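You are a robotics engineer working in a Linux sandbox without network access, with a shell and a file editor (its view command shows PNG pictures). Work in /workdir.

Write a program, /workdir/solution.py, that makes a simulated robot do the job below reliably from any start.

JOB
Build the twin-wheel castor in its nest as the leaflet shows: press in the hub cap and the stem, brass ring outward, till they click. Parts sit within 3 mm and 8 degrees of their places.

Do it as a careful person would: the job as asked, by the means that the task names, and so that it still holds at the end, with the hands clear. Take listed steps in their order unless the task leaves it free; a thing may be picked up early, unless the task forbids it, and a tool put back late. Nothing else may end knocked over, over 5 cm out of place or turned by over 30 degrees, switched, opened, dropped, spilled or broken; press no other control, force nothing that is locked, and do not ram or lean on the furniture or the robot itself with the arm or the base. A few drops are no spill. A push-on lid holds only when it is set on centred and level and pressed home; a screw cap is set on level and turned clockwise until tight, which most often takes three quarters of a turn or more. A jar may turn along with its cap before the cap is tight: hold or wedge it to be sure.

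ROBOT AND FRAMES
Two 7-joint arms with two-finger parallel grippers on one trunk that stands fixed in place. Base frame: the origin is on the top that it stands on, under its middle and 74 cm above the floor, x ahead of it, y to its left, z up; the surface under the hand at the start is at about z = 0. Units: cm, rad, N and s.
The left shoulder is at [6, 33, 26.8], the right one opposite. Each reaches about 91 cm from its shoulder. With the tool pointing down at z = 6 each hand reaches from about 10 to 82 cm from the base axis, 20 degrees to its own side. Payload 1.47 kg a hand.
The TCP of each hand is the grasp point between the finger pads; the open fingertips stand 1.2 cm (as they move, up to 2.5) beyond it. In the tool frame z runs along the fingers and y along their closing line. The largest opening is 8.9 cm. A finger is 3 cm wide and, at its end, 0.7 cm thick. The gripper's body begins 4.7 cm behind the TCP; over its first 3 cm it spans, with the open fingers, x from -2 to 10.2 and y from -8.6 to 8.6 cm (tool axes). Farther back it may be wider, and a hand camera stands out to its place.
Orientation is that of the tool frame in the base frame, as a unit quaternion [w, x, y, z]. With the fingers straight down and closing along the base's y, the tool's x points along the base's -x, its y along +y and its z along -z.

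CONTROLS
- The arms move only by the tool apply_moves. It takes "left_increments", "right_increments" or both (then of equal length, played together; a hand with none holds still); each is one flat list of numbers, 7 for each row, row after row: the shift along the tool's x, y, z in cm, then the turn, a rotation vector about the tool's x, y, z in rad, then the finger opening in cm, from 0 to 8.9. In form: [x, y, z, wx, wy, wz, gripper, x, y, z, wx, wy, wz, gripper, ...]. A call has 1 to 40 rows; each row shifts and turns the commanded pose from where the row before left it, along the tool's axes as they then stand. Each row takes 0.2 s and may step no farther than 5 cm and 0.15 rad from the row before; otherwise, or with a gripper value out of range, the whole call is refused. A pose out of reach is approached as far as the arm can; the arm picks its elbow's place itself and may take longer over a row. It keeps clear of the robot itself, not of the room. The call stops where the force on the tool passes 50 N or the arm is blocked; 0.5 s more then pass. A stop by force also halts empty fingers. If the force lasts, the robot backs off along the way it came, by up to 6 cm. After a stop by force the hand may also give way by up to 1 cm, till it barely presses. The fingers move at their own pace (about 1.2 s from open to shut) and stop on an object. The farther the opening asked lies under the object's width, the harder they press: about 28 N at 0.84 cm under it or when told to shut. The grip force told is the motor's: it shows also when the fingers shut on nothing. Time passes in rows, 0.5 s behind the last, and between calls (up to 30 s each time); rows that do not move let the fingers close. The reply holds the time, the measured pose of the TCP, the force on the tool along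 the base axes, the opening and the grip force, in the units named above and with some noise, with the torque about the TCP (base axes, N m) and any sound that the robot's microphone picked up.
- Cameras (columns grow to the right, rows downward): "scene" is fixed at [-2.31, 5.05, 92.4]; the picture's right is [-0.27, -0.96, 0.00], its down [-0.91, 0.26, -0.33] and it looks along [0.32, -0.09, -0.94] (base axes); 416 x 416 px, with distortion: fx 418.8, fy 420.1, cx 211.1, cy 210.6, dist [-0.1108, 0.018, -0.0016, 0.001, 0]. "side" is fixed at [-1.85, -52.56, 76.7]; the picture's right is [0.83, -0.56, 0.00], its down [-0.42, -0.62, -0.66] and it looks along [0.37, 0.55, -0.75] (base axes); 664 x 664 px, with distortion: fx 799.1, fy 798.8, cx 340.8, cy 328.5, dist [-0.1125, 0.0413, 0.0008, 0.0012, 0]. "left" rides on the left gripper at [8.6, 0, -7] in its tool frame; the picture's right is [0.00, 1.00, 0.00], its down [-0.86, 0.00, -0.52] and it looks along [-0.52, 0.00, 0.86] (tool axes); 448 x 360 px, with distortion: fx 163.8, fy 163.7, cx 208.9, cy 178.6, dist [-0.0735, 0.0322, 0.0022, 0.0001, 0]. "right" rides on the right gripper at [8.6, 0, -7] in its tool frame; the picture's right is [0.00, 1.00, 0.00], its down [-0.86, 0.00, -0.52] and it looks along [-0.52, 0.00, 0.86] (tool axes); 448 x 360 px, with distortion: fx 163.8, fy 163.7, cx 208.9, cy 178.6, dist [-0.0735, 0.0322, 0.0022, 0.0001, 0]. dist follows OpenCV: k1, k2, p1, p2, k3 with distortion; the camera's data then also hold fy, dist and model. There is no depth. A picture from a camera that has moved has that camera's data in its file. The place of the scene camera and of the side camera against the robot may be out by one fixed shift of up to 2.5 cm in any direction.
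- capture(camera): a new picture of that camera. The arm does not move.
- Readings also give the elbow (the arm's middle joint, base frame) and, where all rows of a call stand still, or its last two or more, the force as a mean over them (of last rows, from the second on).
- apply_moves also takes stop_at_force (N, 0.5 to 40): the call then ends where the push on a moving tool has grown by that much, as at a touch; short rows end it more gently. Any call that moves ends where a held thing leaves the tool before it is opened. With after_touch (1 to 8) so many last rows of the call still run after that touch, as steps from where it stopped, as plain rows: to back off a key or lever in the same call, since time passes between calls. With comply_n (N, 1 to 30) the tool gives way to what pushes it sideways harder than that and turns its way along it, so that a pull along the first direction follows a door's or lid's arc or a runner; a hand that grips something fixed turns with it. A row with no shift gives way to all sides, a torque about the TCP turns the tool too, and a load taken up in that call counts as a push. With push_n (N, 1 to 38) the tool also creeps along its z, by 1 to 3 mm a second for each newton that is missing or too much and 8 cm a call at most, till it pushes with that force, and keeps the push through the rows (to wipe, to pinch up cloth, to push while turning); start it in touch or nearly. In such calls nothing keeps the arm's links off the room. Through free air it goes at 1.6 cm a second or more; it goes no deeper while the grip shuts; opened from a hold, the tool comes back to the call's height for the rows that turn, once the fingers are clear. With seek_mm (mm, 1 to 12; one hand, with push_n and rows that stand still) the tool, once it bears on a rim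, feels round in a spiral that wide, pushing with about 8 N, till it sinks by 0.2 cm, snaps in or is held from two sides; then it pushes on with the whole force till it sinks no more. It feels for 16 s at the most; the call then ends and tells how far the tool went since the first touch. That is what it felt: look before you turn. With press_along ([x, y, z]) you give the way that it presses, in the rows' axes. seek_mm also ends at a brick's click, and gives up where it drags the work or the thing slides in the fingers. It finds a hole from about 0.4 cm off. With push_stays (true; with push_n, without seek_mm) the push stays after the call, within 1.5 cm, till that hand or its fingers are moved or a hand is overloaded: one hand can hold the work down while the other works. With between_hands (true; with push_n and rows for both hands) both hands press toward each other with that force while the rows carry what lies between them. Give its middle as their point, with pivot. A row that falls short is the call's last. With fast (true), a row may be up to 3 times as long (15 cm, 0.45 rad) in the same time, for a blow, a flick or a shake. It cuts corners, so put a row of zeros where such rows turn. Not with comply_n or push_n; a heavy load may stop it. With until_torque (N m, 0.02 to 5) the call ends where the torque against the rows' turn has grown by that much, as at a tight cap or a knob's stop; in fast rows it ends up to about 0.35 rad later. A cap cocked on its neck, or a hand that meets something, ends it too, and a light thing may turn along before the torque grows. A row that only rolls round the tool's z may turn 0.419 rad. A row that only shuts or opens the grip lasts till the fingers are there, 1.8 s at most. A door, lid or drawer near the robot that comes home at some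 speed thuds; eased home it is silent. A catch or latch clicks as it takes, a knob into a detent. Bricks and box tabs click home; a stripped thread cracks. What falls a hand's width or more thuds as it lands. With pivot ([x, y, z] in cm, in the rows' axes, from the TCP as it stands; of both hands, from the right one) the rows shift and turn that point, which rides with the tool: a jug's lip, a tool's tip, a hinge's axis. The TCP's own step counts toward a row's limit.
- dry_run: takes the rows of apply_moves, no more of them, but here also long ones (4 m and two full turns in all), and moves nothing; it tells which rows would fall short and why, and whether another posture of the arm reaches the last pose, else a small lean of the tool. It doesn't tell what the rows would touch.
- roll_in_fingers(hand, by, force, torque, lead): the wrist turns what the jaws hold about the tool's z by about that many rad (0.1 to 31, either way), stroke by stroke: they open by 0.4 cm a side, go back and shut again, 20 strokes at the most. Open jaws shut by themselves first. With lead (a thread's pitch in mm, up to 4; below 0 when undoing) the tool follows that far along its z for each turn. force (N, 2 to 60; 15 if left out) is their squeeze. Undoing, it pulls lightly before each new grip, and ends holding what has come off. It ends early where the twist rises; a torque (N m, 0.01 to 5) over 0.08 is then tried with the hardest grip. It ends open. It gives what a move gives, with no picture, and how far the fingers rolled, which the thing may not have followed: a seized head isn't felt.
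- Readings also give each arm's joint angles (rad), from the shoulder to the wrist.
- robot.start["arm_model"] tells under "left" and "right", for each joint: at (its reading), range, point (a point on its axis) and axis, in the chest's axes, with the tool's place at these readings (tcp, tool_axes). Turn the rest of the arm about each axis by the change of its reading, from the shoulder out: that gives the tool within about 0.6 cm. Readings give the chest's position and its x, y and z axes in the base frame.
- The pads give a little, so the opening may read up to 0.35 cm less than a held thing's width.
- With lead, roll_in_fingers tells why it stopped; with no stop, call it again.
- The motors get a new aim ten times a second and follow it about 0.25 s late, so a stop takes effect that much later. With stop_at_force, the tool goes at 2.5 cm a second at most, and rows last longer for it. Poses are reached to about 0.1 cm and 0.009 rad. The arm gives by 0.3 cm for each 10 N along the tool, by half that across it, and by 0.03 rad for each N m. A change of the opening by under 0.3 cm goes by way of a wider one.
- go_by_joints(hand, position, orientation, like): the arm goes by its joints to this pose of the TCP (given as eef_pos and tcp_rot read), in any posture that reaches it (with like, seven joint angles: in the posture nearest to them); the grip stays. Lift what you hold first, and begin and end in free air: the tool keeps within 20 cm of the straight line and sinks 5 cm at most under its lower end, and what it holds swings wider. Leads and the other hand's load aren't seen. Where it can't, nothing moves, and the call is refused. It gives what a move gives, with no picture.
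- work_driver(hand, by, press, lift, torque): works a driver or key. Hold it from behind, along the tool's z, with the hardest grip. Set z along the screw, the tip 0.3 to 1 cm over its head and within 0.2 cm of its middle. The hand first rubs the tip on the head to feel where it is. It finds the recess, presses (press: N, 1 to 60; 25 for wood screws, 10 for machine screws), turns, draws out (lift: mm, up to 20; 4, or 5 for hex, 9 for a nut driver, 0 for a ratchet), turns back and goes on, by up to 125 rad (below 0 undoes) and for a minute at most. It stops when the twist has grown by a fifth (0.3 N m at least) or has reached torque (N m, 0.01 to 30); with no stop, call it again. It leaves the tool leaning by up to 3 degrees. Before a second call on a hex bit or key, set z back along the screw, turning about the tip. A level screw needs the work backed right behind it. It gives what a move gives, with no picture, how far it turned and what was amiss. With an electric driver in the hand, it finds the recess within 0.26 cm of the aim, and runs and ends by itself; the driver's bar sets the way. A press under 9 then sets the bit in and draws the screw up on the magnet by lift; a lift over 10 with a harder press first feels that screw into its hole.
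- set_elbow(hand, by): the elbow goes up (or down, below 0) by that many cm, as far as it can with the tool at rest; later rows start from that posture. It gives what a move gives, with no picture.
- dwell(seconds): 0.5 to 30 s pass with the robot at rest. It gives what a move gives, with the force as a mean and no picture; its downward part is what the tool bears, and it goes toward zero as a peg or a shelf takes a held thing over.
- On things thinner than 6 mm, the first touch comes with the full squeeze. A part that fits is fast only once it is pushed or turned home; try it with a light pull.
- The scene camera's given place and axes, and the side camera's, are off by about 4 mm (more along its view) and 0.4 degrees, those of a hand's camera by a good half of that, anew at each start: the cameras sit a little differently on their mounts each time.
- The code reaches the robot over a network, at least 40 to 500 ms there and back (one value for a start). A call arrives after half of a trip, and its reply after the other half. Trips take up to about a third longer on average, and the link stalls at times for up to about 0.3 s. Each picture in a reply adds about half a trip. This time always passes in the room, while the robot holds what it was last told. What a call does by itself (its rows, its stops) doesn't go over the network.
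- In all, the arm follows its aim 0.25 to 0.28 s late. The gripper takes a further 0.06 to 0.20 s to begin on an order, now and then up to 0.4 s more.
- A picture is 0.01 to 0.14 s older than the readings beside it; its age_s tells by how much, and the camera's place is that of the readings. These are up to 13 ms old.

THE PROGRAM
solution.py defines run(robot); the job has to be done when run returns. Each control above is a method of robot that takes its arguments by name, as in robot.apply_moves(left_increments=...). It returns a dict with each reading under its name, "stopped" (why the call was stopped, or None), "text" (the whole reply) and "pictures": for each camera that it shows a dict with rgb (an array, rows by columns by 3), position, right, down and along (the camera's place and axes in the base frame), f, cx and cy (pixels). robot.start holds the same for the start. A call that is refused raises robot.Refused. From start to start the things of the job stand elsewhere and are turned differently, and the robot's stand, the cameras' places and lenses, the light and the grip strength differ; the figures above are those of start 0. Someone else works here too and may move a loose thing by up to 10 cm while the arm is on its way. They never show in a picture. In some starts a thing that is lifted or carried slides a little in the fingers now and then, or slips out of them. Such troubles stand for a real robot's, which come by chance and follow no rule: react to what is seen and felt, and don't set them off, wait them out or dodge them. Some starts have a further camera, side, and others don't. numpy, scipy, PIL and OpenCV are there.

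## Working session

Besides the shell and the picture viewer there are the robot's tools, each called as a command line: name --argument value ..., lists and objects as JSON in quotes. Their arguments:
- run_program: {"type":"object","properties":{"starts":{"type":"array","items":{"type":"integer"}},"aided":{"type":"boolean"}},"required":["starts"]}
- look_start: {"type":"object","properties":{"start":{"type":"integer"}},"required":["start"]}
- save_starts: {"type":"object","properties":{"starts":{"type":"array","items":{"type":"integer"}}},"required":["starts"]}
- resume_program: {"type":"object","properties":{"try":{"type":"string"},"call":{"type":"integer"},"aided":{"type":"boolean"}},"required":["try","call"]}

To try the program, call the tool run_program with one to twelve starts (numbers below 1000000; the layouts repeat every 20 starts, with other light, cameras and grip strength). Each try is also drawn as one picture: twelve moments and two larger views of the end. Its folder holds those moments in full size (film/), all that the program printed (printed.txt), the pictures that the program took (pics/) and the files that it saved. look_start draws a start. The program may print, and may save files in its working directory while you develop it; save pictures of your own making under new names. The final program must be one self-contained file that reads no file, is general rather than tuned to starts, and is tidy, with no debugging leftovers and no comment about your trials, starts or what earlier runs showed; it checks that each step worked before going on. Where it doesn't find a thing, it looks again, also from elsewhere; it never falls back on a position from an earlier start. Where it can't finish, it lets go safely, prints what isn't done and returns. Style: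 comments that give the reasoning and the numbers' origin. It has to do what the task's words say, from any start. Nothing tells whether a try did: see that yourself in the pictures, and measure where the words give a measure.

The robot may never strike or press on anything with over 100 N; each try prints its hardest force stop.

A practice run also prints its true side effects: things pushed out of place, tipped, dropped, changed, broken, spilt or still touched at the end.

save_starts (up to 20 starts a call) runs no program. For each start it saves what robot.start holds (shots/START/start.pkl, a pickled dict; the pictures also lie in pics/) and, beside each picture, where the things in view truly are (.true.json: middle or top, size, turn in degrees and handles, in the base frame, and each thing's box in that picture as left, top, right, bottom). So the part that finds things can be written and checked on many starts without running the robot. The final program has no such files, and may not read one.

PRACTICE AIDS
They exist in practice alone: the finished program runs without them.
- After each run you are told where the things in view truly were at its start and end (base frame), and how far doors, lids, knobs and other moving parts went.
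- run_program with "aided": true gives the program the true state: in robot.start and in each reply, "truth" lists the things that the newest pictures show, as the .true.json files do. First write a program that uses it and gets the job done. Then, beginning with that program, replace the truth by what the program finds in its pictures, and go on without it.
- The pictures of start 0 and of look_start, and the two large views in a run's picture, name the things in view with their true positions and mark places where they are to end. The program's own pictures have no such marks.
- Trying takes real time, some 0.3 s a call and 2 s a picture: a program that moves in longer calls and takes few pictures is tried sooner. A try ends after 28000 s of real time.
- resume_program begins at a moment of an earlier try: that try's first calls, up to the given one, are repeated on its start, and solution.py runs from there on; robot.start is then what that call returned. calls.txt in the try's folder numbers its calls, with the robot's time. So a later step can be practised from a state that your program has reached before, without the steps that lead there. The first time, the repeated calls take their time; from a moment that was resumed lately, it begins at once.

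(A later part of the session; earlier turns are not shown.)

```bash
cd /workdir; cat src/a_head.py src/b_shapes.py src/c_view.py
```

```text
"""Builds the twin-wheel castor in its nest, in the leaflet's order:
axle pin, wheel, fork, wheel, hub cap, stem.

Units are cm, rad and N.  Everything is found with the two hand cameras.  The
nest's plate serves as the pattern on which each camera's mount is calibrated;
the parts are located by fitting their known outlines to the edges in a picture,
on the table and again in the fingers just before they go in.
"""
from collections import namedtuple
from itertools import islice, product

import cv2
import numpy as np
from scipy import ndimage
from scipy.optimize import least_squares
from scipy.spatial import cKDTree
from scipy.spatial.transform import Rotation


# ------------------------------------------------------------------ geometry

def turn(vector):
    return Rotation.from_rotvec(vector).as_matrix()


def turn_of(matrix):
    return Rotation.from_matrix(matrix).as_rotvec()


def wrap(angle):
    return (angle + np.pi) % (2 * np.pi) - np.pi


def unit(vectors):
    return vectors / np.maximum(np.linalg.norm(vectors, axis=-1, keepdims=True), 1e-9)


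class Pose:
    """A rigid placement: pose(points) maps points, a @ b chains two placements."""

    def __init__(self, pos=(0, 0, 0), rot=None):
        self.pos = np.array(pos, float)
        self.rot = np.eye(3) if rot is None else rot

    @staticmethod
    def flat(x, y, yaw=0.0, z=0.0):
        c, s = np.cos(yaw), np.sin(yaw)
        return Pose((x, y, z), np.array([[c, -s, 0], [s, c, 0], [0, 0, 1]]))

    @staticmethod
    def nudge(six):
        return Pose(six[:3], turn(six[3:]))

    def __call__(self, points):
        return np.asarray(points, float) @ self.rot.T + self.pos

    def __matmul__(self, other):
        return Pose(self(other.pos), self.rot @ other.rot)

    def moved(self, shift):
        return Pose(self.pos + shift, self.rot)

    def at_height(self, z):
        return Pose((*self.pos[:2], z), self.rot)

    @property
    def inv(self):
        return Pose(-self.rot.T @ self.pos, self.rot.T)

    @property
    def yaw(self):
        """Heading of the y axis, which stays level when a tool or a held part is pitched."""
        return np.arctan2(-self.rot[0, 1], self.rot[1, 1])

    @property
    def lean(self):
        """Of a tool pose: how far it is pitched from pointing down, positive with the camera raised."""
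        return np.arctan2(self.rot[2, 0], -self.rot[2, 2])


UP = np.array([0.0, 0.0, 1.0])
POINTING_DOWN = Pose(rot=np.diag([-1.0, 1.0, -1.0]))


def tool_pose(x, y, z, yaw, lean=0.0):
    """Fingers down; at yaw 0 they close along y and the camera is on the robot's side."""
    return Pose.flat(x, y, yaw, z) @ POINTING_DOWN @ Pose(rot=turn([0, lean, 0]))


def rounded_outline(corners, radii, spacing):
    """Points and outward normals round a counter-clockwise polygon with rounded corners."""
    corners = np.array(corners, float)
    line = []
    for i, (corner, radius) in enumerate(zip(corners, radii)):
        back, ahead = unit(corners[i - 1] - corner), unit(corners[(i + 1) % len(corners)] - corner)
        half = np.arccos(back @ ahead) / 2
        centre = corner + unit(back + ahead) * radius / np.sin(half)
        first, last = (corner + side * radius / np.tan(half) - centre for side in (back, ahead))
        line += [centre + radius * unit(first + t * (last - first)) for t in np.linspace(0, 1, 9)]
    line = np.array(line + line[:1])
    run = np.r_[0, np.cumsum(np.linalg.norm(np.diff(line, axis=0), axis=1))]

    def at(distance):
        return np.stack([np.interp(distance % run[-1], run, line[:, k]) for k in (0, 1)], 1)

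    marks = np.linspace(0, run[-1], int(run[-1] / spacing), endpoint=False)
    along = unit(at(marks + 0.02) - at(marks - 0.02))
    return at(marks), np.stack([along[:, 1], -along[:, 0]], 1)


def circle(radius, count):
    angles = np.linspace(0, 2 * np.pi, count, endpoint=False)
    normals = np.stack([np.cos(angles), np.sin(angles)], 1)
    return radius * normals, normals


def at_height(points, z):
    return np.c_[points, np.broadcast_to(z, len(points))]


def patch(x0, x1, y0, y1, z, spacing=0.3):
    """A level rectangle as a grid of points."""
    x, y = np.meshgrid(np.linspace(x0, x1, int((x1 - x0) / spacing) + 2),
                       np.linspace(y0, y1, int((y1 - y0) / spacing) + 2))
    return at_height(np.c_[x.ravel(), y.ravel()], z)


def filled(outline, z):
    """An outline that is star-shaped about its mean, as points all over its top."""
    middle = outline.mean(0)
    return at_height(np.vstack([middle + k * (outline - middle) for k in (1, 0.7, 0.35)]), z)


def column(x, y, radius, top):
    """An upright cylinder as rings of points."""
    return np.vstack([at_height(circle(radius, 40)[0] + [x, y], z) for z in np.linspace(0, top, 12)])


def block(x0, x1, y0, y1, top):
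    """An upright box as layers of points."""
    return np.vstack([patch(x0, x1, y0, y1, z, 0.45) for z in np.linspace(0, top, 6)])


def solid(outline, height):
    """Both faces of an upright prism as points."""
    return np.vstack([filled(outline, 0.0), filled(outline, height)])

# -------------------------------------------------------------------- shapes
# Sizes were measured in calibrated close-ups.  Each shape has its own frame,
# which in the finished castor is turned like the nest's.  The nest's frame has
# its origin on the table under the pocket, the post on +y, the cradle on -y.

PLATE_TOP = 1.2
PLATE_MIDDLE = np.array([0.4, -0.4])
PLATE_HALF = np.array([4.8, 6.6])
SCREWS = at_height(PLATE_MIDDLE + np.array([[1, 1], [1, -1], [-1, -1], [-1, 1]]) * [3.74, 5.46], PLATE_TOP)
POST = (-1.2, 1.2, 2.7, 3.95, PLATE_TOP + 4.0)          # x from, x to, y from, y to, top
CRADLE = (-0.15, 3.75, -4.3, -3.3, PLATE_TOP + 2.4)

PIN_LENGTH, PIN_HEAD, PIN_RADIUS = 5.9, 0.4, 0.4
WHEEL_HEIGHT, FORK_HEIGHT, CAP_HEIGHT = 1.5, 1.8, 1.1
STEM_HALF, STEM_RADIUS, STEM_AXIS = 2.25, 0.55, 0.7      # it lies on a flat of its collar
COLLAR_HALF, RING_AT, RING_HALF = 0.3, -1.53, 0.15
SOCKET_X, SOCKET_Y = 1.8, -4.4                           # the socket's mouth in the fork's frame

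LEAFLET_WIDTH, LEAFLET_HEIGHT, LEAFLET_RUN, LEAFLET_DEPTH = 42.0, 26.5, 14.0, 19.3

# What rises from the inside of an edge to its outside, as weights on red, green and blue.
LIGHTER = np.array([0.25, 0.5, 0.25])
GREENER = np.array([-1.5, 3.0, -1.5])
LESS_BLUE = np.array([0.7, 0.3, -1.0])
LESS_BRASS = np.array([-1.2, -0.3, 1.5])


# How the fingers take a part: the point between the pads, the part's width there, the tool's
# headings for the left arm and the right (None: any), and how far off the pads' middle the point may be.
Grip = namedtuple("Grip", "at width headings play")
ACROSS, LENGTHWISE = (np.pi / 2, -np.pi / 2), (0.0, np.pi)

# A piece of a part's skin that shows a cue: points, and at each the normal times the area it stands for.
Skin = namedtuple("Skin", "cue points areas")


def face(cue, outline, z, up, inner=0.0, weight=1.0):
    """A level face inside an outline, from the share `inner` of the way out from its middle."""
    middle, points, areas = outline.mean(0), [], []
    spokes = outline - middle
    wedges = np.abs(np.sum(spokes * np.roll(spokes, 1, 0)[:, ::-1] * [1, -1], 1)) / 2
    bounds = np.linspace(inner, 1, int(3 * (1 - inner)) + 2)
    for low, high in zip(bounds, bounds[1:]):
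        points.append(at_height(middle + spokes * (low + high) / 2, z))
        areas.append(np.outer(wedges * (high ** 2 - low ** 2) * weight, up * UP))
    return Skin(cue, np.vstack(points), np.vstack(areas))


def wall(cue, outline, low, high, weight=1.0):
    """The upright wall along an outline."""
    points, normals = outline
    count = max(2, int((high - low) / 0.5))
    area = np.linalg.norm(points[1] - points[0]) * (high - low) / count * weight
    return Skin(cue, np.vstack([at_height(points, z) for z in np.linspace(low, high, 2 * count + 1)[1::2]]),
                np.tile(at_height(normals * area, 0.0), (count, 1)))


class Edges:
    """Points on a shape's visible edges, with their tangents and outward directions."""

    def __init__(self, points, tangents, outward, colour, rim):
        self.points, self.tangents, self.outward = points, tangents, outward
        self.colour = np.broadcast_to(colour, points.shape)
        self.rim = np.broadcast_to(rim, len(points))     # part of the outer silhouette?

    def __add__(self, other):
        return Edges(*(np.concatenate([mine, getattr(other, name)]) for name, mine in vars(self).items()))

    def only(self, chosen):
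        return Edges(*(values[chosen] for values in vars(self).values()))


def level_edge(outline, z, colour, rim=False):
    points, normals = outline
    return Edges(at_height(points, z), at_height(normals[:, ::-1] * [-1, 1], 0.0),
                 at_height(normals, 0.0), colour, rim)


def silhouette(outline, profile, eye, colour):
    """Silhouette of an upright prism whose wall follows (inset, height) pairs, seen from eye."""
    points, normals = outline
    inset, height = np.array(profile).T
    out = np.sum((points - eye[:2]) * normals, 1)[:, None] - inset
    level = np.argmax(out / np.maximum(eye[2] - height, 0.1), axis=1)
    return level_edge((points - inset[level, None] * normals, normals), height[level], colour, True)


def filleted(height, foot, top):
    """The wall profile of a prism whose lower and upper edges are rounded by these radii."""
    angles = np.linspace(0, np.pi / 2, 5)
    return ([(foot * (1 - np.sin(a)), foot * (1 - np.cos(a))) for a in angles]
            + [(top * (1 - np.cos(a)), height - top * (1 - np.sin(a))) for a in angles])


class Plate:
    name, cue, yaws = "nest", "grey", np.radians(np.arange(-30, 31, 3))
    outline = rounded_outline(PLATE_MIDDLE + np.array([[1, -1], [1, 1], [-1, 1], [-1, -1]]) * PLATE_HALF,
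                              [0.6] * 4, 0.6)
    middle, radius = np.r_[PLATE_MIDDLE, 0.6], 8.0
    body = np.vstack([patch(*(PLATE_MIDDLE[0] + PLATE_HALF[0] * np.array([-1, 1])),
                            *(PLATE_MIDDLE[1] + PLATE_HALF[1] * np.array([-1, 1])), PLATE_TOP, 0.45),
                      block(*POST), block(*CRADLE)])

    def edges(self, eye):
        return silhouette(self.outline, filleted(PLATE_TOP, 0.0, 0.08), eye, GREENER)


class Wheel:
    name, cue, yaws = "wheel", "dark", [0.0]
    outline = circle(2.5, 48)
    middle, radius, body = np.array([0, 0, 0.75]), 2.5, solid(outline[0], WHEEL_HEIGHT)
    grip, spare_grips = Grip((0, 0, 0.7), 5.0, None, 0.9), []
    skins = [face("dark", circle(2.45, 14)[0], WHEEL_HEIGHT, 1), face("dark", circle(2.45, 14)[0], 0.0, -1),
             wall("dark", circle(2.5, 18), 0.05, WHEEL_HEIGHT - 0.05)]

    def edges(self, eye):
        # The black hub inside the grey tyre gives the sharpest circle.
        return (silhouette(self.outline, filleted(WHEEL_HEIGHT, 0.25, 0.25), eye, GREENER)
                + level_edge(circle(2.05, 64), WHEEL_HEIGHT, LIGHTER))


class Fork:
    name, cue, yaws = "fork", "dark", np.radians(np.arange(0, 360, 8))
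    outline = rounded_outline([(2.9, -4.4), (2.9, 0.35), (1.0, 1.85), (-1.9, 1.85), (-1.9, -1.0),
                               (0.75, -2.8), (0.75, -4.4)], [0.1, 0.7, 0.7, 0.7, 0.7, 0.05, 0.1], 0.3)
    middle, radius, body = np.array([0.7, -0.9, 0.9]), 3.0, solid(outline[0], FORK_HEIGHT)
    grip = Grip((0.5, -0.3, 0.7), 4.8, ACROSS, 0.9)      # on its two parallel sides
    spare_grips = [Grip((0.8, -1.28, 0.7), 6.25, LENGTHWISE, 0.5), Grip((1.82, -4.4, 0.7), 2.15, ACROSS, 0.0)]
    skins = [face("dark", outline[0][::3], FORK_HEIGHT, 1), face("dark", outline[0][::3], 0.0, -1),
             wall("dark", (outline[0][::3], outline[1][::3]), 0.0, FORK_HEIGHT)]

    def edges(self, eye):
        return (silhouette(self.outline, filleted(FORK_HEIGHT, 0.08, 0.08), eye, LIGHTER)
                + level_edge(circle(0.43, 20), FORK_HEIGHT, LIGHTER))


class Cap:
    name, cue, yaws = "hub cap", "blue", [0.0]
    outline = circle(1.2, 40)
    middle, radius, body = np.array([0, 0, 0.55]), 1.2, solid(outline[0], CAP_HEIGHT)
    grip, spare_grips = Grip((0, 0, 0.65), 2.4, None, 1.0), []
    skins = [face("blue", circle(1.1, 10)[0], CAP_HEIGHT, 1), face("blue", circle(1.2, 10)[0], 0.0, -1),
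             wall("blue", circle(1.2, 16), 0.0, CAP_HEIGHT - 0.1),
             face("bore", circle(0.3, 4)[0], 0.0, -1, weight=4), face("plain", circle(0.3, 4)[0], CAP_HEIGHT, 1, weight=4)]

    def edges(self, eye):
        return silhouette(self.outline, filleted(CAP_HEIGHT, 0.05, 0.25), eye, LESS_BLUE)


class Pin:
    name, cue, yaws = "axle pin", "blue", [0.0]
    outline = circle(1.2, 40)
    middle, radius = np.array([0, 0, 0.2]), 1.2
    body = np.vstack([solid(outline[0], PIN_HEAD), column(0, 0, PIN_RADIUS, PIN_LENGTH)[::5]])
    grip, spare_grips = Grip((0, 0, 3.85), 0.8, None, 0.9), []          # the upper 2.5 cm of the shank
    skins = [face("blue", circle(1.2, 10)[0], PIN_HEAD, 1, 0.4), face("blue", circle(1.2, 10)[0], 0.0, -1),
             wall("blue", circle(1.2, 16), 0.0, PIN_HEAD), wall("steel", circle(PIN_RADIUS, 8), 0.9, PIN_LENGTH, 0.6)]

    def edges(self, eye):
        # The head's wall is dark; the blue ends at the foot of its rounded edge.
        rim = level_edge(self.outline, PIN_HEAD - 0.1, LESS_BLUE, True)
        # Leave out the stretch of the head that the shank hides.
        sight = eye - rim.points
        t = np.clip(-np.sum(rim.points[:, :2] * sight[:, :2], 1) / np.sum(sight[:, :2] ** 2, 1),
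                    0, PIN_LENGTH / abs(eye[2]))
        return rim.only(np.linalg.norm(rim.points[:, :2] + t[:, None] * sight[:, :2], axis=1) > PIN_RADIUS + 0.15)


class Stem:
    """Lies along y, the plain end on +y and the brass ring on -y; the origin is under the collar."""
    name, cue, yaws = "stem", "grey", np.radians(np.arange(0, 360, 8))
    middle, radius = np.array([0, 0, STEM_AXIS]), 1.6
    body = np.vstack([patch(-half, half, -length, length, STEM_AXIS + side * height) for side in (1, -1) for
                      half, length, height in ((STEM_RADIUS, STEM_HALF, STEM_RADIUS), (0.8, COLLAR_HALF, STEM_AXIS))])
    grip = Grip((0, -1.9, 0.65), 1.1, ACROSS, 0.0)       # the ring end, the pads' edges just behind the collar
    spare_grips = [Grip((0, y, 0.65), 1.1, ACROSS, 0.0) for y in (1.9, 2.9, -2.9)]
    spare_grips += [Grip((0, 0, 0.65), 2 * STEM_HALF, LENGTHWISE, 1.0)]
    skins = [wall("steel", circle(STEM_RADIUS, 8), -STEM_HALF, STEM_HALF),
             wall("brass", circle(STEM_RADIUS, 8), RING_AT - RING_HALF, RING_AT + RING_HALF, 2)]
    # The skins were made upright; the stem lies along y.
    skins = [Skin(cue, points[:, [0, 2, 1]] + [0, 0, STEM_AXIS], areas[:, [0, 2, 1]]) for cue, points, areas in skins]

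    def edges(self, eye):
        axis = np.array([0.0, 1.0, 0.0])
        facing = unit((eye - self.middle) * [1, 0, 1])
        side = np.cross(axis, facing)

        def arc(y, radius, angles, outward, colour, rim):
            radial = np.outer(np.cos(angles), facing) + np.outer(np.sin(angles), side)
            return Edges(self.middle + y * axis + radius * radial, np.cross(axis, radial),
                         np.tile(outward * axis, (len(angles), 1)), colour, rim)

        stations = np.r_[np.linspace(-1.9, -0.6, 7), np.linspace(0.6, 1.8, 7)]
        edges = arc(RING_AT + RING_HALF, STEM_RADIUS, np.linspace(-1, 1, 7), 1, LESS_BRASS, False)
        edges += arc(RING_AT - RING_HALF, STEM_RADIUS, np.linspace(-1, 1, 7), -1, LESS_BRASS, False)
        for sign in (1, -1):
            edges += Edges(self.middle + np.outer(stations, axis) + sign * STEM_RADIUS * side,
                           np.tile(axis, (len(stations), 1)), np.tile(sign * side, (len(stations), 1)),
                           GREENER, True)
            # The silhouette of an end is its upper rim, or its lower one where the end face shows.
            lower = np.pi if sign * eye[1] > STEM_HALF else 0.0
            edges += arc(sign * STEM_HALF, 0.38, lower + np.linspace(-0.8, 0.8, 5), sign, GREENER, True)
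        return edges


PLATE, WHEEL, FORK, CAP, PIN, STEM = Plate(), Wheel(), Fork(), Cap(), Pin(), Stem()


# ------------------------------------------------------------------- the hand

CAMERA_ON_TOOL = Pose((8.6, 0, -7.0), np.array([[0, -0.8552, -0.5183], [1, 0, 0], [0, -0.5183, 0.8552]]))
WIDEST = 8.9


def finger_reach(opening):
    """How far the tips stand beyond the TCP: they swing on 5.5 cm links, 1.2 cm open, 2.5 cm shut."""
    return np.sqrt(5.5 ** 2 - (opening / 2 - 0.9) ** 2) - 3.0


def hand_boxes(opening, shut=None):
    """The hand as boxes in the tool frame: x from, x to, |y| from, |y| to, lowest z.

    With `shut`, the boxes hold all that the fingers sweep as they close to that width.
    """
    shut = opening if shut is None else shut
    pad, tip = opening / 2, finger_reach(shut)
    return np.array([(-1.5, 1.5, shut / 2, pad + 0.7, tip),          # the thin end of a finger
                     (-1.5, 1.5, pad, pad + 1.4, tip - 0.8),         # the rest of it
                     (-1.5, 1.5, pad, pad + 3.2, tip - 4.2),         # its knuckle
                     (-1.0, 1.0, pad, pad + 5.2, tip - 5.8),         # its link
                     (-2.7, 2.7, 0.0, 5.4, -4.5),                    # body
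                     (-3.9, 3.9, 0.0, 5.4, -7.5),
                     (-5.8, 0.0, 0.0, 1.6, -7.9),                    # box on its back
                     (3.0, 11.0, 0.0, 1.7, -6.3),                    # camera
                     (-6.0, 6.0, 0.0, 3.5, -16.0),                   # wrist, which is round
                     (-3.5, 3.5, 0.0, 6.0, -16.0)])


def clearance(tool, boxes, points):
    """Least distance from boxes on the tool to some points; each box reaches back past the wrist."""
    local = tool.inv(points)
    x, y, z = local[(abs(local[:, 0]) < 14) & (abs(local[:, 1]) < 13) & (local[:, 2] > -34)].T[:, :, None]
    x0, x1, y0, y1, lowest = boxes.T
    gaps = np.stack([np.maximum(x0 - x, x - x1), np.maximum(y0 - abs(y), abs(y) - y1), z - lowest])
    return np.min(np.linalg.norm(np.maximum(gaps, 0), axis=0) + np.minimum(gaps.max(0), 0), initial=9.0)


def height_of(tool, boxes):
    """How far boxes on the tool are above the table."""
    return min(tool(np.c_[boxes[:, side], np.zeros(len(boxes)), boxes[:, 4]])[:, 2].min() for side in (0, 1))


# ------------------------------------------------------------------- pictures

def sample(image, pixels):
    """Bilinear values of an image at an array of (column, row) places."""
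    where = pixels.reshape(-1, 2).T[::-1]
    planes = image.reshape(image.shape[:2] + (-1,))
    values = [ndimage.map_coordinates(planes[..., k], where, order=1, mode="nearest") for k in range(planes.shape[2])]
    return np.stack(values, -1).reshape(pixels.shape[:-1] + image.shape[2:])


class View:
    """A hand camera's picture, with the tool pose at which it was taken."""

    def __init__(self, picture, tool, opening, mount):
        self.tool, self.opening = tool, opening
        self.focal = np.array([picture["f"], picture.get("fy", picture["f"])])
        self.centre = np.array([picture["cx"], picture["cy"]]) - 0.5    # pixel middles at whole numbers
        self.dist = np.array(picture.get("dist", np.zeros(5)), float)
        self.remount(mount)
        rgb = np.asarray(picture["rgb"], np.float32)
        lens = np.array([[self.focal[0], 0, self.centre[0]], [0, self.focal[1], self.centre[1]], [0, 0, 1]])
        pixels = np.float32(np.dstack(np.meshgrid(np.arange(rgb.shape[1]), np.arange(rgb.shape[0]))))
        self.rays = cv2.undistortPoints(pixels.reshape(-1, 1, 2), lens, self.dist, P=lens).reshape(pixels.shape)
        self.open_view = self._clear_of_hand(rgb.shape[:2])
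        self._compare_with_table(rgb)

    def remount(self, mount):
        self.camera = self.tool @ CAMERA_ON_TOOL @ Pose.nudge(mount)

    def project(self, points):
        local = (np.asarray(points, float) - self.camera.pos) @ self.camera.rot
        depth = np.maximum(local[..., 2], 0.05)
        x, y = np.clip(local[..., 0] / depth, -3, 3), np.clip(local[..., 1] / depth, -3, 3)
        k1, k2, p1, p2, k3 = self.dist
        r2 = x * x + y * y
        gain = 1 + r2 * (k1 + r2 * (k2 + r2 * k3))
        return np.stack([x * gain + 2 * p1 * x * y + p2 * (r2 + 2 * x * x),
                         y * gain + p1 * (r2 + 2 * y * y) + 2 * p2 * x * y], -1) * self.focal + self.centre

    def scale(self, point):
        """Pixels per cm at a point."""
        return self.focal[0] / max((point - self.camera.pos) @ self.camera.rot[:, 2], 1.0)

    def sees(self, pixels):
        return sample(self.open_view, pixels) > 0.5

    def clear_of(self, things, grow=0):
        """The open view less the outlines of some convex point sets."""
        usable = self.open_view.copy()
        for points in things:
            usable[self.hull(points, grow)] = 0
        return usable

    def hull(self, points, grow=0):
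        """Mask of the convex hull of those of the points that lie before the camera."""
        local = self.camera.inv(points)
        local = local[local[:, 2] > 0.5]
        mask = np.zeros(self.rays.shape[:2], np.uint8)
        if len(local):
            # Straight edges are drawn without distortion, and the mask is then bent like the picture.
            corners = np.round(local[:, :2] / local[:, 2:] * self.focal + self.centre).astype(np.int32)
            canvas = np.zeros(np.add(mask.shape, 60), np.uint8)
            cv2.fillConvexPoly(canvas, cv2.convexHull(corners + 30), 1)
            mask = cv2.remap(canvas, self.rays + 30, None, cv2.INTER_NEAREST)
        return cv2.dilate(mask, np.ones((2 * grow + 1,) * 2, np.uint8)) > 0

    def _clear_of_hand(self, size):
        clear = np.zeros(size, bool)
        clear[2:int(self.centre[1] + 0.66 * self.focal[1]), 2:-2] = True    # lower down is the hand's body
        for x0, x1, y0, y1, tip in hand_boxes(self.opening)[:3]:
            for sign in (1, -1):
                corners = [(x, sign * y, z) for x in (x0, x1) for y, z in
                           ((y0, tip), (y1, tip), (y0, -6.0), (y1 + 1.5, -6.0))]
                clear &= ~self.hull(self.tool(corners), 1)
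        return clear.astype(np.float32)

    def _compare_with_table(self, rgb):
        """Cues that ignore exposure, colour cast and shadow: log colour ratios against the green top."""
        logs = np.log(cv2.GaussianBlur(rgb, (0, 0), 0.8) + 6)
        green = logs @ np.float32([-0.5, 1, -0.5])
        clear = self.open_view > 0
        # Grey things are 0.15 to 0.2 less green than the top, which is the greenest large area.
        table = clear & (green > np.percentile(green[clear], 85) - 0.075)
        typical = np.median(logs[table], axis=0)
        weight = table.astype(np.float32)
        local = ((cv2.GaussianBlur(logs * weight[..., None], (0, 0), 14) + 0.02 * typical)
                 / (cv2.GaussianBlur(weight, (0, 0), 14)[..., None] + 0.02))
        ratio = logs - local
        blue = np.clip((ratio[..., 2] - ratio[..., 0] - 0.15) / 0.5, 0, 1)
        grey = np.clip(ratio @ np.float32([0.5, -1, 0.5]) / 0.16, 0, 1)
        # The walls of black parts mirror the green, but are darker than any shadow.
        black = np.clip((-ratio.mean(2) - 0.4) / 0.4, 0, 1) * (1 - blue)
        # White balance: the top gets its colour under neutral light.
        self.image = rgb * (np.float32([0.90, 1.12, 0.97]) / np.maximum(np.exp(typical) - 6, 10))
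        brass = np.clip((self.image @ np.float32(-LESS_BRASS) / (self.image.mean(2) + 0.1) - 0.1) / 0.3, 0, 1)
        self.cues = {"blue": blue, "grey": grey * (1 - blue), "dark": np.maximum(black, grey * (1 - blue)),
                     "dim": np.clip((-ratio.mean(2) - 0.15) / 0.3, 0, 1) * (1 - blue), "brass": brass}

    def odd_within(self, region):
        """How much each pixel of a region differs from the median of the region about it."""
        nearest = ndimage.distance_transform_edt(~region, return_distances=False, return_indices=True)
        levels = np.uint8(np.clip(128 + 60 * np.log(self.image + 0.05), 0, 255))[tuple(nearest)]
        return np.abs(np.float32(levels) - cv2.medianBlur(levels, 23)).max(2) / 60

    def in_picture(self, edges, pose):
        """Pixel places and outward unit normals of a shape's edges."""
        points = pose(edges.points)
        pixels = self.project(points)
        along = unit(self.project(points + 0.02 * edges.tangents @ pose.rot.T) - pixels)
        normals = along[:, ::-1] * [1, -1]
        outward = self.project(points + 0.02 * edges.outward @ pose.rot.T) - pixels
        return pixels, normals * np.where(np.sum(normals * outward, 1) < 0, -1, 1)[:, None]

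    def trace(self, shape, pose, reach):
        """Finds each edge point's colour step within `reach` pixels along its normal.

        Returns the edges in sight, where their steps lie, their normals and which were found.
        """
        edges = shape.edges(pose.inv(self.camera.pos))
        pixels, normals = self.in_picture(edges, pose)
        seen = self.sees(pixels + normals) & self.sees(pixels - normals)
        edges, pixels, normals = edges.only(seen), pixels[seen], normals[seen]
        offsets = np.arange(-reach - 1.5, reach + 1.6, 0.5)
        lines = pixels[:, None] + offsets[:, None] * normals[:, None]
        across = 0.7 * (normals[:, ::-1] * [1, -1])[:, None]
        colours = sum(sample(self.image, lines + k * across) for k in (-1, 0, 1)) / 3
        profile = np.einsum("nsc,nc->ns", colours, edges.colour)
        slope = profile[:, 4:] + profile[:, 3:-1] - profile[:, 1:-3] - profile[:, :-4]
        offsets = offsets[2:-2]
        best = 1 + np.argmax((slope * np.exp(-0.3 * (offsets / reach) ** 2))[:, 1:-1], axis=1)
        before, peak, after = (slope[np.arange(len(best)), best + k] for k in (-1, 0, 1))
        shift = offsets[best] + 0.5 * np.clip(0.5 * (before - after) / np.minimum(before - 2 * peak + after, -1e-6), -1, 1)
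        found = (peak > 0.05) & (peak >= np.maximum(before, after) - 0.01)
        return edges, pixels + shift[:, None] * normals, normals, found


def fit(view, shape, place, start, spread, reaches=(3.0, 2.0, 1.5)):
    """Adjusts the parameters of place(parameters) -> Pose till the shape's edges meet the picture's.

    `spread` is how far each parameter is expected to lie from `start`.  Returns the
    parameters and the share of the edge points in sight that agree within 0.8 pixel.
    """
    start = values = np.array(start, float)
    agreement = 0.0
    for reach in reaches:
        edges, targets, normals, found = view.trace(shape, place(values), reach)
        if found.sum() < 10:
            return values, 0.0

        def misses(trial):
            return np.sum((view.project(place(trial)(edges.points)) - targets) * normals, 1)[found]

        def cost(trial):
            # Cauchy weighting, so that glints and neighbours count little.
            miss = misses(trial) / (0.25 * reach)
            return np.r_[np.sign(miss) * np.sqrt(np.log1p(miss ** 2)), (trial - start) / spread]

        values = least_squares(cost, values, method="lm", x_scale=np.array(spread, float), max_nfev=60).x
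        agreement = np.sum(np.abs(misses(values)) < 0.8) / len(found)
    return values, agreement
```

```bash
cd /workdir; cat src/d_find.py src/e_arm.py
```

```text
# ------------------------------------------------------------ finding things

ON_ITS_BACK = 2.5                                # the tilt beyond which a part counts as upside down


class Sighting:
    """A shape's placement, how well it fitted, the pixels per cm at which it was seen, and the area it explains."""

    def __init__(self, shape, pose, quality, scale, cover=0.0):
        self.shape, self.pose, self.quality, self.scale, self.cover = shape, pose, quality, scale, cover

    @property
    def middle(self):
        return self.pose(self.shape.middle)

    @property
    def body(self):
        return self.pose(self.shape.body)

    @property
    def tilt(self):
        """How far the part is tipped over, and the tool's heading at which pitching up would right it."""
        axis = self.pose.rot[:, 1 if self.shape is STEM else 2]
        if self.shape is WHEEL and axis[2] < 0:
            axis = -axis                         # both faces are alike
        tilt = abs(np.arcsin(axis[2])) if self.shape is STEM else np.arccos(axis[2])
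        if self.shape is FORK and tilt > ON_ITS_BACK:
            axis = self.pose.rot[:, 1]           # over its neck's end, held by its parallel sides
        return tilt, np.arctan2(-axis[1], -axis[0])

    def overlaps(self, other):
        return np.linalg.norm((self.middle - other.middle)[:2]) < 0.75 * (self.shape.radius + other.shape.radius)


def contrast(view, shape, pose, shifts, usable):
    """For each pixel shift of the silhouette: how much more of the shape's cue lies inside than outside."""
    edges = shape.edges(pose.inv(view.camera.pos))
    pixels, normals = view.in_picture(edges.only(edges.rim), pose)
    step = max(2.0, 0.3 * view.scale(pose.pos)) * normals
    inner, outer = pixels - step + shifts[:, None], pixels + step + shifts[:, None]
    cue = view.cues[shape.cue]
    seen = sample(usable, inner) * sample(usable, outer)
    return np.sum((sample(cue, inner) - sample(cue, outer)) * seen, 1) / np.maximum(seen.sum(1), 0.6 * len(pixels))


def locate(view, shape, around, within, usable=None, yaws=None, z=0.0):
    """The best placement of a shape that lies flat with its middle about `within` of `around`."""
    usable = view.open_view if usable is None else usable
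    centre = np.r_[around[:2], z + shape.middle[2]]
    count = int(np.ceil(within / 0.25))
    grid = patch(-within, within, -within, within, 0.0, within / count)
    shifts = view.project(centre + grid) - view.project(centre)
    best = (-np.inf, None)
    for yaw in shape.yaws if yaws is None else yaws:
        pose = Pose.flat(0, 0, yaw)
        pose = pose.moved(centre - pose(shape.middle))
        scores = contrast(view, shape, pose, shifts, usable)
        if shape is STEM:
            scores += 0.5 * brassiness(view, pose, shifts)
        if scores.max() > best[0]:
            best = (scores.max(), np.r_[(pose.pos + grid[scores.argmax()])[:2], yaw])
    spread = (0.3, 0.3, 0.1 if len(shape.yaws) > 1 else 1e-4)
    reach = float(np.clip(0.3 * view.scale(centre), 1.5, 4.0))
    values, agreement = fit(view, shape, lambda v: Pose.flat(*v, z), best[1], spread, (reach, 2.0, 1.5))
    pose = Pose.flat(*values, z)
    quality = contrast(view, shape, pose, np.zeros((1, 2)), usable)[0] * (1 + agreement) / 2
    if shape is STEM:
        quality += brassiness(view, pose)[0]
    return Sighting(shape, pose, quality, view.scale(centre))


def brassiness(view, pose, shifts=np.zeros((1, 2))):
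    """How much yellower a stem is at its ring's place than at the same place on its other end."""
    def yellow(y):
        colour = sample(view.image, view.project(pose([(x, y, STEM_AXIS + 0.5) for x in (-0.2, 0, 0.2)]))
                        + shifts[:, None]).mean(1)
        return -(colour @ LESS_BRASS) / (colour.mean(1) + 0.1)
    return np.clip(yellow(RING_AT) - yellow(-RING_AT), -0.5, 0.5)


def has_shank(view, pose):
    """Whether a blue disc is the pin's head: the shank cuts a notch into it and differs from both flanks."""
    def blue(points):
        return sample(view.cues["blue"], view.project(points))

    def axis(low, high):
        return pose(at_height(np.zeros((12, 2)), np.linspace(low, high, 12)))

    disc = np.percentile(blue(pose(at_height(circle(0.8, 12)[0], PIN_HEAD))), 70)
    notch = 1 - blue(axis(0.55, 1.1)).mean() / max(disc, 0.1)
    side = unit(np.cross(view.camera.pos - pose.pos, pose.rot[:, 2]) + 1e-6)
    lanes = sample(view.image, view.project(axis(2.0, PIN_LENGTH)[:, None] + np.outer([-0.9, -0.2, 0, 0.2, 0.9], side)))
    apart = np.minimum(*(np.linalg.norm(lanes[:, 1:4] - lanes[:, k, None], axis=2) for k in (0, 4))).max(1)
    return notch + 1.5 * min(np.mean(apart * (1 - blue(axis(2.0, PIN_LENGTH)))), 0.3) > 0.7


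class TopMap:
    """The table top as a grid of 0.25 cm cells, onto which a picture's cues can be laid."""
    CELL = 0.25
    x, y = np.meshgrid(np.arange(0, 66, CELL), np.arange(-56, 56, CELL), indexing="ij")

    @classmethod
    def of(cls, view, images, z):
        pixels = view.project(np.stack([cls.x, cls.y, np.full_like(cls.x, z)], -1)).astype(np.float32)
        return [cv2.remap(image, pixels[..., 0], pixels[..., 1], cv2.INTER_LINEAR) for image in images]

    @classmethod
    def mean_over(cls, values, weight, region, least):
        """At each cell, the weighted mean of the values over region(dx, dy) about it."""
        span = np.arange(-96, 97) * cls.CELL
        kernel = region(*np.meshgrid(span, span, indexing="ij")).astype(np.float32)
        rows, columns = (np.abs(np.nonzero(kernel.any(axis))[0] - 96).max() for axis in (1, 0))
        kernel = kernel[96 - rows:97 + rows, 96 - columns:97 + columns] / kernel.sum()
        total, share = (cv2.filter2D(image, -1, kernel, borderType=cv2.BORDER_CONSTANT)
                        for image in (values * weight, weight))
        return total / np.maximum(share, least)

    @classmethod
    def peaks(cls, score, floor, count):
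        found = np.argwhere((score == ndimage.maximum_filter(score, 9)) & (score > floor))
        found = found[np.argsort(-score[tuple(found.T)])][:count]
        return [np.array([cls.x[i, j], cls.y[i, j]]) for i, j in found]


def find_nest(view):
    """The plate is the one grey rectangle of its size with green all round it."""
    grey, seen = TopMap.of(view, (view.cues["grey"], view.open_view), PLATE_TOP)
    score = (TopMap.mean_over(grey, seen, lambda x, y: (abs(x) < 4) & (abs(y) < 5.8), 0.9)
             - TopMap.mean_over(grey, seen, lambda x, y: abs(np.maximum(abs(x) - 4.8, abs(y) - 6.6) - 1.2) < 0.6, 0.5))
    found = [locate(view, PLATE, peak, 1.5) for peak in TopMap.peaks(score, 0.35, 3)]
    return max(found, key=lambda sighting: sighting.quality, default=None)


def find_leaflet(views, nest):
    """The middle of the leaflet's foot: a 42 cm line with green before it and paper behind."""
    grey = seen = 0
    for view in views:
        cue, weight = TopMap.of(view, (view.cues["grey"], view.clear_of([nest(PLATE.body)], 1)), 0.0)
        grey, seen = grey + cue * weight, seen + weight
    grey, seen = grey / np.maximum(seen, 1e-3), np.minimum(seen, 1) * (TopMap.x > 20)
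    best = (0.35, None)
    for yaw in np.radians(np.arange(-30, 31, 1.5)):
        def strip(near, far, inner, outer):
            def region(x, y):
                depth, aside = x * np.cos(yaw) + y * np.sin(yaw), abs(y * np.cos(yaw) - x * np.sin(yaw))
                return (depth > near) & (depth < far) & (aside >= inner) & (aside < outer)
            return TopMap.mean_over(grey, seen, region, 0.5)
        half = LEAFLET_WIDTH / 2
        score = strip(0, 1.2, 0, half) - strip(-1.2, 0, 0, half) - 0.1 * strip(0, 1.2, half, half + 2)
        if score.max() > best[0]:
            best = (score.max(), Pose.flat(*TopMap.peaks(score, 0, 1)[0], yaw))
    return best[1]


def leaflet_points(pose):
    """The leaning face and the stand behind it, with margins for how well the foot is found."""
    half = LEAFLET_WIDTH / 2 + 2
    points = patch(0, LEAFLET_DEPTH, -half, half, 0.0, 0.7)
    points[:, 2] = LEAFLET_HEIGHT * np.minimum(points[:, 0] / LEAFLET_RUN, 1) + 0.3
    return pose(points - [0.4, 0, 0])


def find_parts(view, hidden):
    """Every loose part that lies in a picture outside the convex point sets `hidden`."""
    usable, sightings = view.clear_of(hidden), []
    for cue, radius, shapes, floor in (("blue", 1.0, (CAP, PIN), 0.25), ("dark", 2.0, (WHEEL, FORK), 0.35),
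                                       ("grey", 1.0, (STEM,), 0.12)):
        values, seen = TopMap.of(view, (view.cues[cue], usable), 0.7)
        score = (TopMap.mean_over(values, seen, lambda x, y: np.hypot(x, y) < radius, 0.8)
                 - TopMap.mean_over(values, seen, lambda x, y: abs(np.hypot(x, y) - radius - 1.8) < 0.5, 0.5))
        for peak in TopMap.peaks(score, floor, 10):
            if any(np.linalg.norm(peak - known.middle[:2]) < known.shape.radius + 0.3 for known in sightings):
                continue
            best = identify(view, [locate(view, shape, peak, max(1.0, 0.6 * shape.radius), usable) for shape in shapes])
            if best.quality > LEAST_QUALITY[best.shape] and not any(best.overlaps(known) for known in sightings):
                sightings.append(best)
    return sightings


def identify(view, guesses):
    """Chooses among the shapes that were fitted to one spot."""
    by_shape = {guess.shape: guess for guess in guesses}
    if PIN in by_shape:
        # Pin head and cap are the same blue disc; the shank tells them apart.
        return by_shape[PIN if has_shank(view, by_shape[PIN].pose) else CAP]
    return max(guesses, key=lambda guess: guess.quality)


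LEAST_QUALITY = {PLATE: 0.4, WHEEL: 0.4, FORK: 0.4, CAP: 0.35, PIN: 0.3, STEM: 0.3}



# ------------------------------------------------------ finding a fallen part

def evidence(view, scene):
    """For each cue of a skin, a picture of how much speaks for it (1) or against it (-1)."""
    cues, on_plate = view.cues, view.hull(scene.plate, 1)
    usable = view.clear_of(scene.hidden() + [part.body for part in scene.later_parts()], 1)
    screws = [scene.nest(screw + at_height(circle(0.5, 8)[0], 0.0)) for screw in SCREWS]
    bare_top = ndimage.binary_erosion(view.hull(scene.plate[scene.plate[:, 2] > 0]), iterations=2)
    bare_top &= usable * view.clear_of(screws) > 0
    # The cap's bore is a small dark spot in the blue.
    bore = cv2.morphologyEx(view.image[..., 2], cv2.MORPH_BLACKHAT, np.ones((11, 11))) / 0.4
    # Steel mirrors what is about it, and on the grey plate greyness tells nothing; but it stands out
    # from its surroundings.  So do the plate's own rim and screws, which are therefore left undecided.
    steel = np.where(on_plate, np.where(bare_top, view.odd_within(bare_top) / 0.2, 0.4),
                     np.maximum(1.4 * cues["grey"], view.odd_within(~on_plate & (usable > 0)) / 0.25))
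    shares = {"blue": 1.4 * cues["blue"], "brass": 2 * cues["brass"], "bore": bore, "plain": 1 - bore,
              "dark": np.where(on_plate, cues["dim"], cues["dark"]), "steel": steel * (1 - cues["blue"])}
    return {cue: (2 * np.clip(share, 0, 1) - 1) * usable for cue, share in shares.items()}


def colour_spots(views, shape, scene):
    """Places, at any height up to the top of the work, that have a part's main cue in all views."""
    cue = shape.skins[0].cue
    radius = {"dark": 1.8, "blue": 0.7, "steel": 0.7}[cue]
    pictures = [evidence(view, scene)[cue] for view in views]
    heights, scores = np.arange(0.8, 8, 0.7), []
    for z in heights:
        maps = [TopMap.of(view, [picture], z)[0] for view, picture in zip(views, pictures)]
        # One view alone doesn't tell the height, so it counts less than two that agree.
        mean = np.sum(maps, axis=0) / np.maximum(np.count_nonzero(maps, axis=0), 3).astype(np.float32)
        inside, around = (TopMap.mean_over(mean, np.ones_like(mean), region, 1.0) for region in
                          (lambda x, y: np.hypot(x, y) < radius, lambda x, y: abs(np.hypot(x, y) - radius - 2.5) < 0.5))
        scores.append(np.minimum(inside, -around) * scene.may_lie(TopMap.x, TopMap.y, z))
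    scores = np.array(scores)
    return [np.r_[peak, heights[scores[:, TopMap.x[:, 0] == peak[0], TopMap.y[0] == peak[1]].argmax()]]
            for peak in TopMap.peaks(scores.max(0), 0.05, 4)]


def any_pose(views, shape, around, scene):
    """Breeds random poses till a part's skin covers most of its cues in every view; gives a Sighting."""
    pictures = [evidence(view, scene) for view in views]

    def score(places, turns):
        matrices, covered, shown = turns.as_matrix(), 0, 0
        for cue, points, areas in shape.skins:
            points = places[:, None] + np.einsum("nij,kj->nki", matrices, points - shape.middle)
            sunk = points[..., 2] < PLATE_TOP * scene.over_plate(points) - 0.15
            for view, picture in zip(views, pictures):
                facing = np.maximum(np.einsum("ni,nij->nj", unit(view.camera.pos - places), matrices) @ areas.T, 0)
                values = np.where(sunk, -3, sample(picture[cue], view.project(points)))
                covered, shown = covered + np.sum(facing * values, 1), shown + facing.sum(1)
        return covered, covered / shown

    def breed(seed):
        random = np.random.default_rng(seed)
        places = around + random.normal(0, 0.5 * shape.radius + 0.5 * shape.middle[2], (2000, 3))
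        turns = Rotation.from_quat(random.normal(size=(2000, 4)))
        for spread in np.geomspace(0.5, 0.03, 18):
            parents = np.tile(np.argsort(-score(places, turns)[0])[:50], 6)
            change = random.normal(0, spread, (len(parents), 6)) * (np.arange(len(parents)) >= 50)[:, None]
            places, turns = places[parents] + change[:, :3], Rotation.from_rotvec(change[:, 3:]) * turns[parents]
        covered, share = score(places[:1], turns[:1])
        pose = Pose(places[0], turns[0].as_matrix()) @ Pose(-shape.middle)
        return Sighting(shape, pose, share[0], views[0].scale(around), covered[0])

    return max(map(breed, range(5)), key=lambda sighting: sighting.cover)


# ------------------------------------------------------------------- the arms

class Trouble(Exception):
    """A step went wrong in a way that a fresh attempt may mend."""


class Astray(Trouble):
    """A trouble after which the part may lie anywhere and any way up."""


class Arm:
    """One arm, with its hand camera."""

    def __init__(self, robot, side):
        self.robot, self.side = robot, side
        self.sign = 1 if side == "left" else -1
        self.shoulder = np.array([6.0, 33.0 * self.sign])
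        self.mount = np.zeros(6)                 # the camera's offset on its mount
        self.nest = None                         # the nest's pose in this arm's readings
        self.opening, self.clicked = WIDEST, False
        self.setbacks = 0                        # how often it has failed to reach in the present step
        self.read(robot.start)
        self.aim = self.tool                     # where the motors hold the tool, on average

    def read(self, reply):
        def reading(name):
            return reply[f"{self.side}_{name}"]
        w, x, y, z = reading("tcp_rot")
        self.tool = Pose(reading("eef_pos"), Rotation.from_quat([x, y, z, w]).as_matrix())
        self.force = np.array(reply.get(f"{self.side}_mean force", reading("wrist_force")))
        self.width, self.squeeze = reading("width"), reading("finger_force")
        self.joints = reading("joint angles")
        self.stopped, self.text = reply["stopped"], reply["text"]
        self.clicked |= "snap" in self.text

    def rows(self, goals, step, angle=0.14):
        """Straight steps through the goals, inside the limits of 5 cm and 0.15 rad a row."""
        rows, at = [], self.aim
        for goal in goals:
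            shift, spin = goal.pos - at.pos, turn_of(at.rot.T @ goal.rot)
            count = int(max(np.linalg.norm(shift) / step, np.linalg.norm(spin) / angle)) + 1
            for k in range(count):
                rows.append([*(shift / count) @ at.rot @ turn(spin * k / count), *spin / count, self.opening])
            at = goal
        return rows

    def play(self, rows, **options):
        for first in range(0, len(rows), 40):
            numbers = [float(number) for row in rows[first:first + 40] for number in row]
            self.read(self.robot.apply_moves(**{f"{self.side}_increments": numbers}, **options))
            if self.stopped:
                self.aim = self.tool
                break

    def move(self, *goals, step=3.5, guard=None):
        """Goes through the goals; with a guard, it stops where the push has grown by that many N."""
        self.play(self.rows(goals, step), **({"stop_at_force": guard} if guard else {}))
        # Joint friction scatters each arrival by 0.1 cm.  Taking all of that for a lasting
        # offset would make the next move overshoot, so only a part of it is carried over.
        off = goals[-1].inv @ self.tool
        if self.stopped or np.linalg.norm(off.pos) > 0.3:
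            self.aim = self.tool
        else:
            self.aim = goals[-1] @ Pose.nudge(0.35 * np.r_[off.pos, turn_of(off.rot)])

    def still(self, count=1):
        return [[0] * 6 + [self.opening]] * count

    def rest(self):
        self.read(self.robot.dwell(seconds=0.5))

    def miss(self, goal):
        """Distance and angle by which the tool is off a pose."""
        return np.linalg.norm(goal.pos - self.tool.pos), np.linalg.norm(turn_of(self.tool.rot.T @ goal.rot))

    def settle(self, goal, within):
        """Repeats a short move till the tool is that near; it gives up at a touch."""
        for _ in range(8):
            distance, angle = self.miss(goal)
            if (distance < within and angle < 0.012) or np.linalg.norm(self.force) > 4:
                break
            self.move(goal, step=0.3, guard=5)
            if self.stopped:
                break

    def grip(self, opening):
        """Sets the fingers and waits till they have stopped."""
        self.opening = float(np.clip(opening, 0, WIDEST))
        for _ in range(4):
            before = self.width
            self.play(self.still(3))
            if abs(self.width - self.opening) < 0.06 or (abs(self.width - before) < 0.02 and self.squeeze > 5):
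                break

    def look(self):
        self.rest()
        picture = self.robot.capture(camera=self.side)["pictures"][self.side]
        return View(picture, self.tool, self.width, self.mount)

    def bearing(self, spot):
        return np.arctan2(*(spot[:2] - self.shoulder)[::-1])

    def swing_to(self, goal):
        """The turn about the vertical that leaves the last joint nearest its middle, and where that is.

        The joint takes up the tool's heading relative to the bearing from the shoulder.
        """
        swing = wrap(goal.yaw - self.tool.yaw)
        roll = self.joints[6] + self.sign * (swing - self.bearing(goal.pos) + self.bearing(self.tool.pos))
        return swing + self.sign * (wrap(roll) - roll), wrap(roll)

    def easy_heading(self, spot):
        """The tool's heading over a spot that leaves the last joint near its middle."""
        return wrap(self.bearing(spot) + np.pi)

    def has_room(self, tool):
        """Whether the elbow can fold far enough: the wrist, 25 cm behind the TCP, stays 19.5 cm from the shoulder."""
        return np.linalg.norm(tool([0, 0, -25])[:2] - self.shoulder) > 19.5

    @property
    def twisted(self):
        """Round trips turn joints 1 and 3 against each other towards their stops; a steep lean may flip joint 5."""
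        return abs(self.joints[0] - 0.5) > 1.4 or abs(self.joints[2]) > 1.5 or abs(self.joints[4]) > 1.6

    def go_by_joints(self, goal, like):
        """Goes to a pose in the posture nearest to some joint angles; where it can't, the arm stays as it is."""
        quaternion = np.roll(Rotation.from_matrix(goal.rot).as_quat(), 1)
        try:
            self.read(self.robot.go_by_joints(hand=self.side, position=goal.pos.tolist(),
                                              orientation=quaternion.tolist(), like=like))
        except self.robot.Refused:
            return
        self.aim = self.tool

    def across(self, goal, detour=None):
        """Poses a row apart on the way to a goal, turning as the last joint allows.

        A detour leads by the middle of the arm's reach, with that share of the turn done before it.
        """
        start, swing = self.tool, self.swing_to(goal)[0]
        corners = [(*start.pos, start.yaw, start.lean), (*goal.pos, start.yaw + swing, goal.lean)]
        if detour is not None:
            corners.insert(1, (32, 12 * self.sign, goal.pos[2], start.yaw + detour * swing, 0.0))
        poses = []
        for begin, end in zip(corners, corners[1:]):
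            change = np.subtract(end, begin)
            count = int(max(np.linalg.norm(change[:3]) / 3.3, np.linalg.norm(change[3:]) / 0.13))
            line = np.linspace(begin, end, count + 2)
            # The way bends round the shoulder, near which the arm would have to fold too far.
            spokes, run = line[:, :2] - self.shoulder, np.linalg.norm(line[:, :2] - begin[:2], axis=1)
            radii = np.linalg.norm(spokes, axis=1)
            least = np.minimum(24, np.minimum(radii[0] + run, radii[-1] + run[::-1]))
            line[:, :2] = self.shoulder + unit(spokes) * np.maximum(radii, least)[:, None]
            poses += [tool_pose(*values) for values in line]
        return poses

    def manages(self, path):
        """Asks the robot whether it can follow a path, of which a call takes up to 40 rows."""
        stride = len(path) // 30 + 1
        rows = self.rows(path[:-4:stride] + path[-4:], 60.0, 3.0)
        reply = self.robot.dry_run(**{f"{self.side}_increments": [float(n) for row in rows for n in row]})
        return not any("fall short" in key for key in reply)
```

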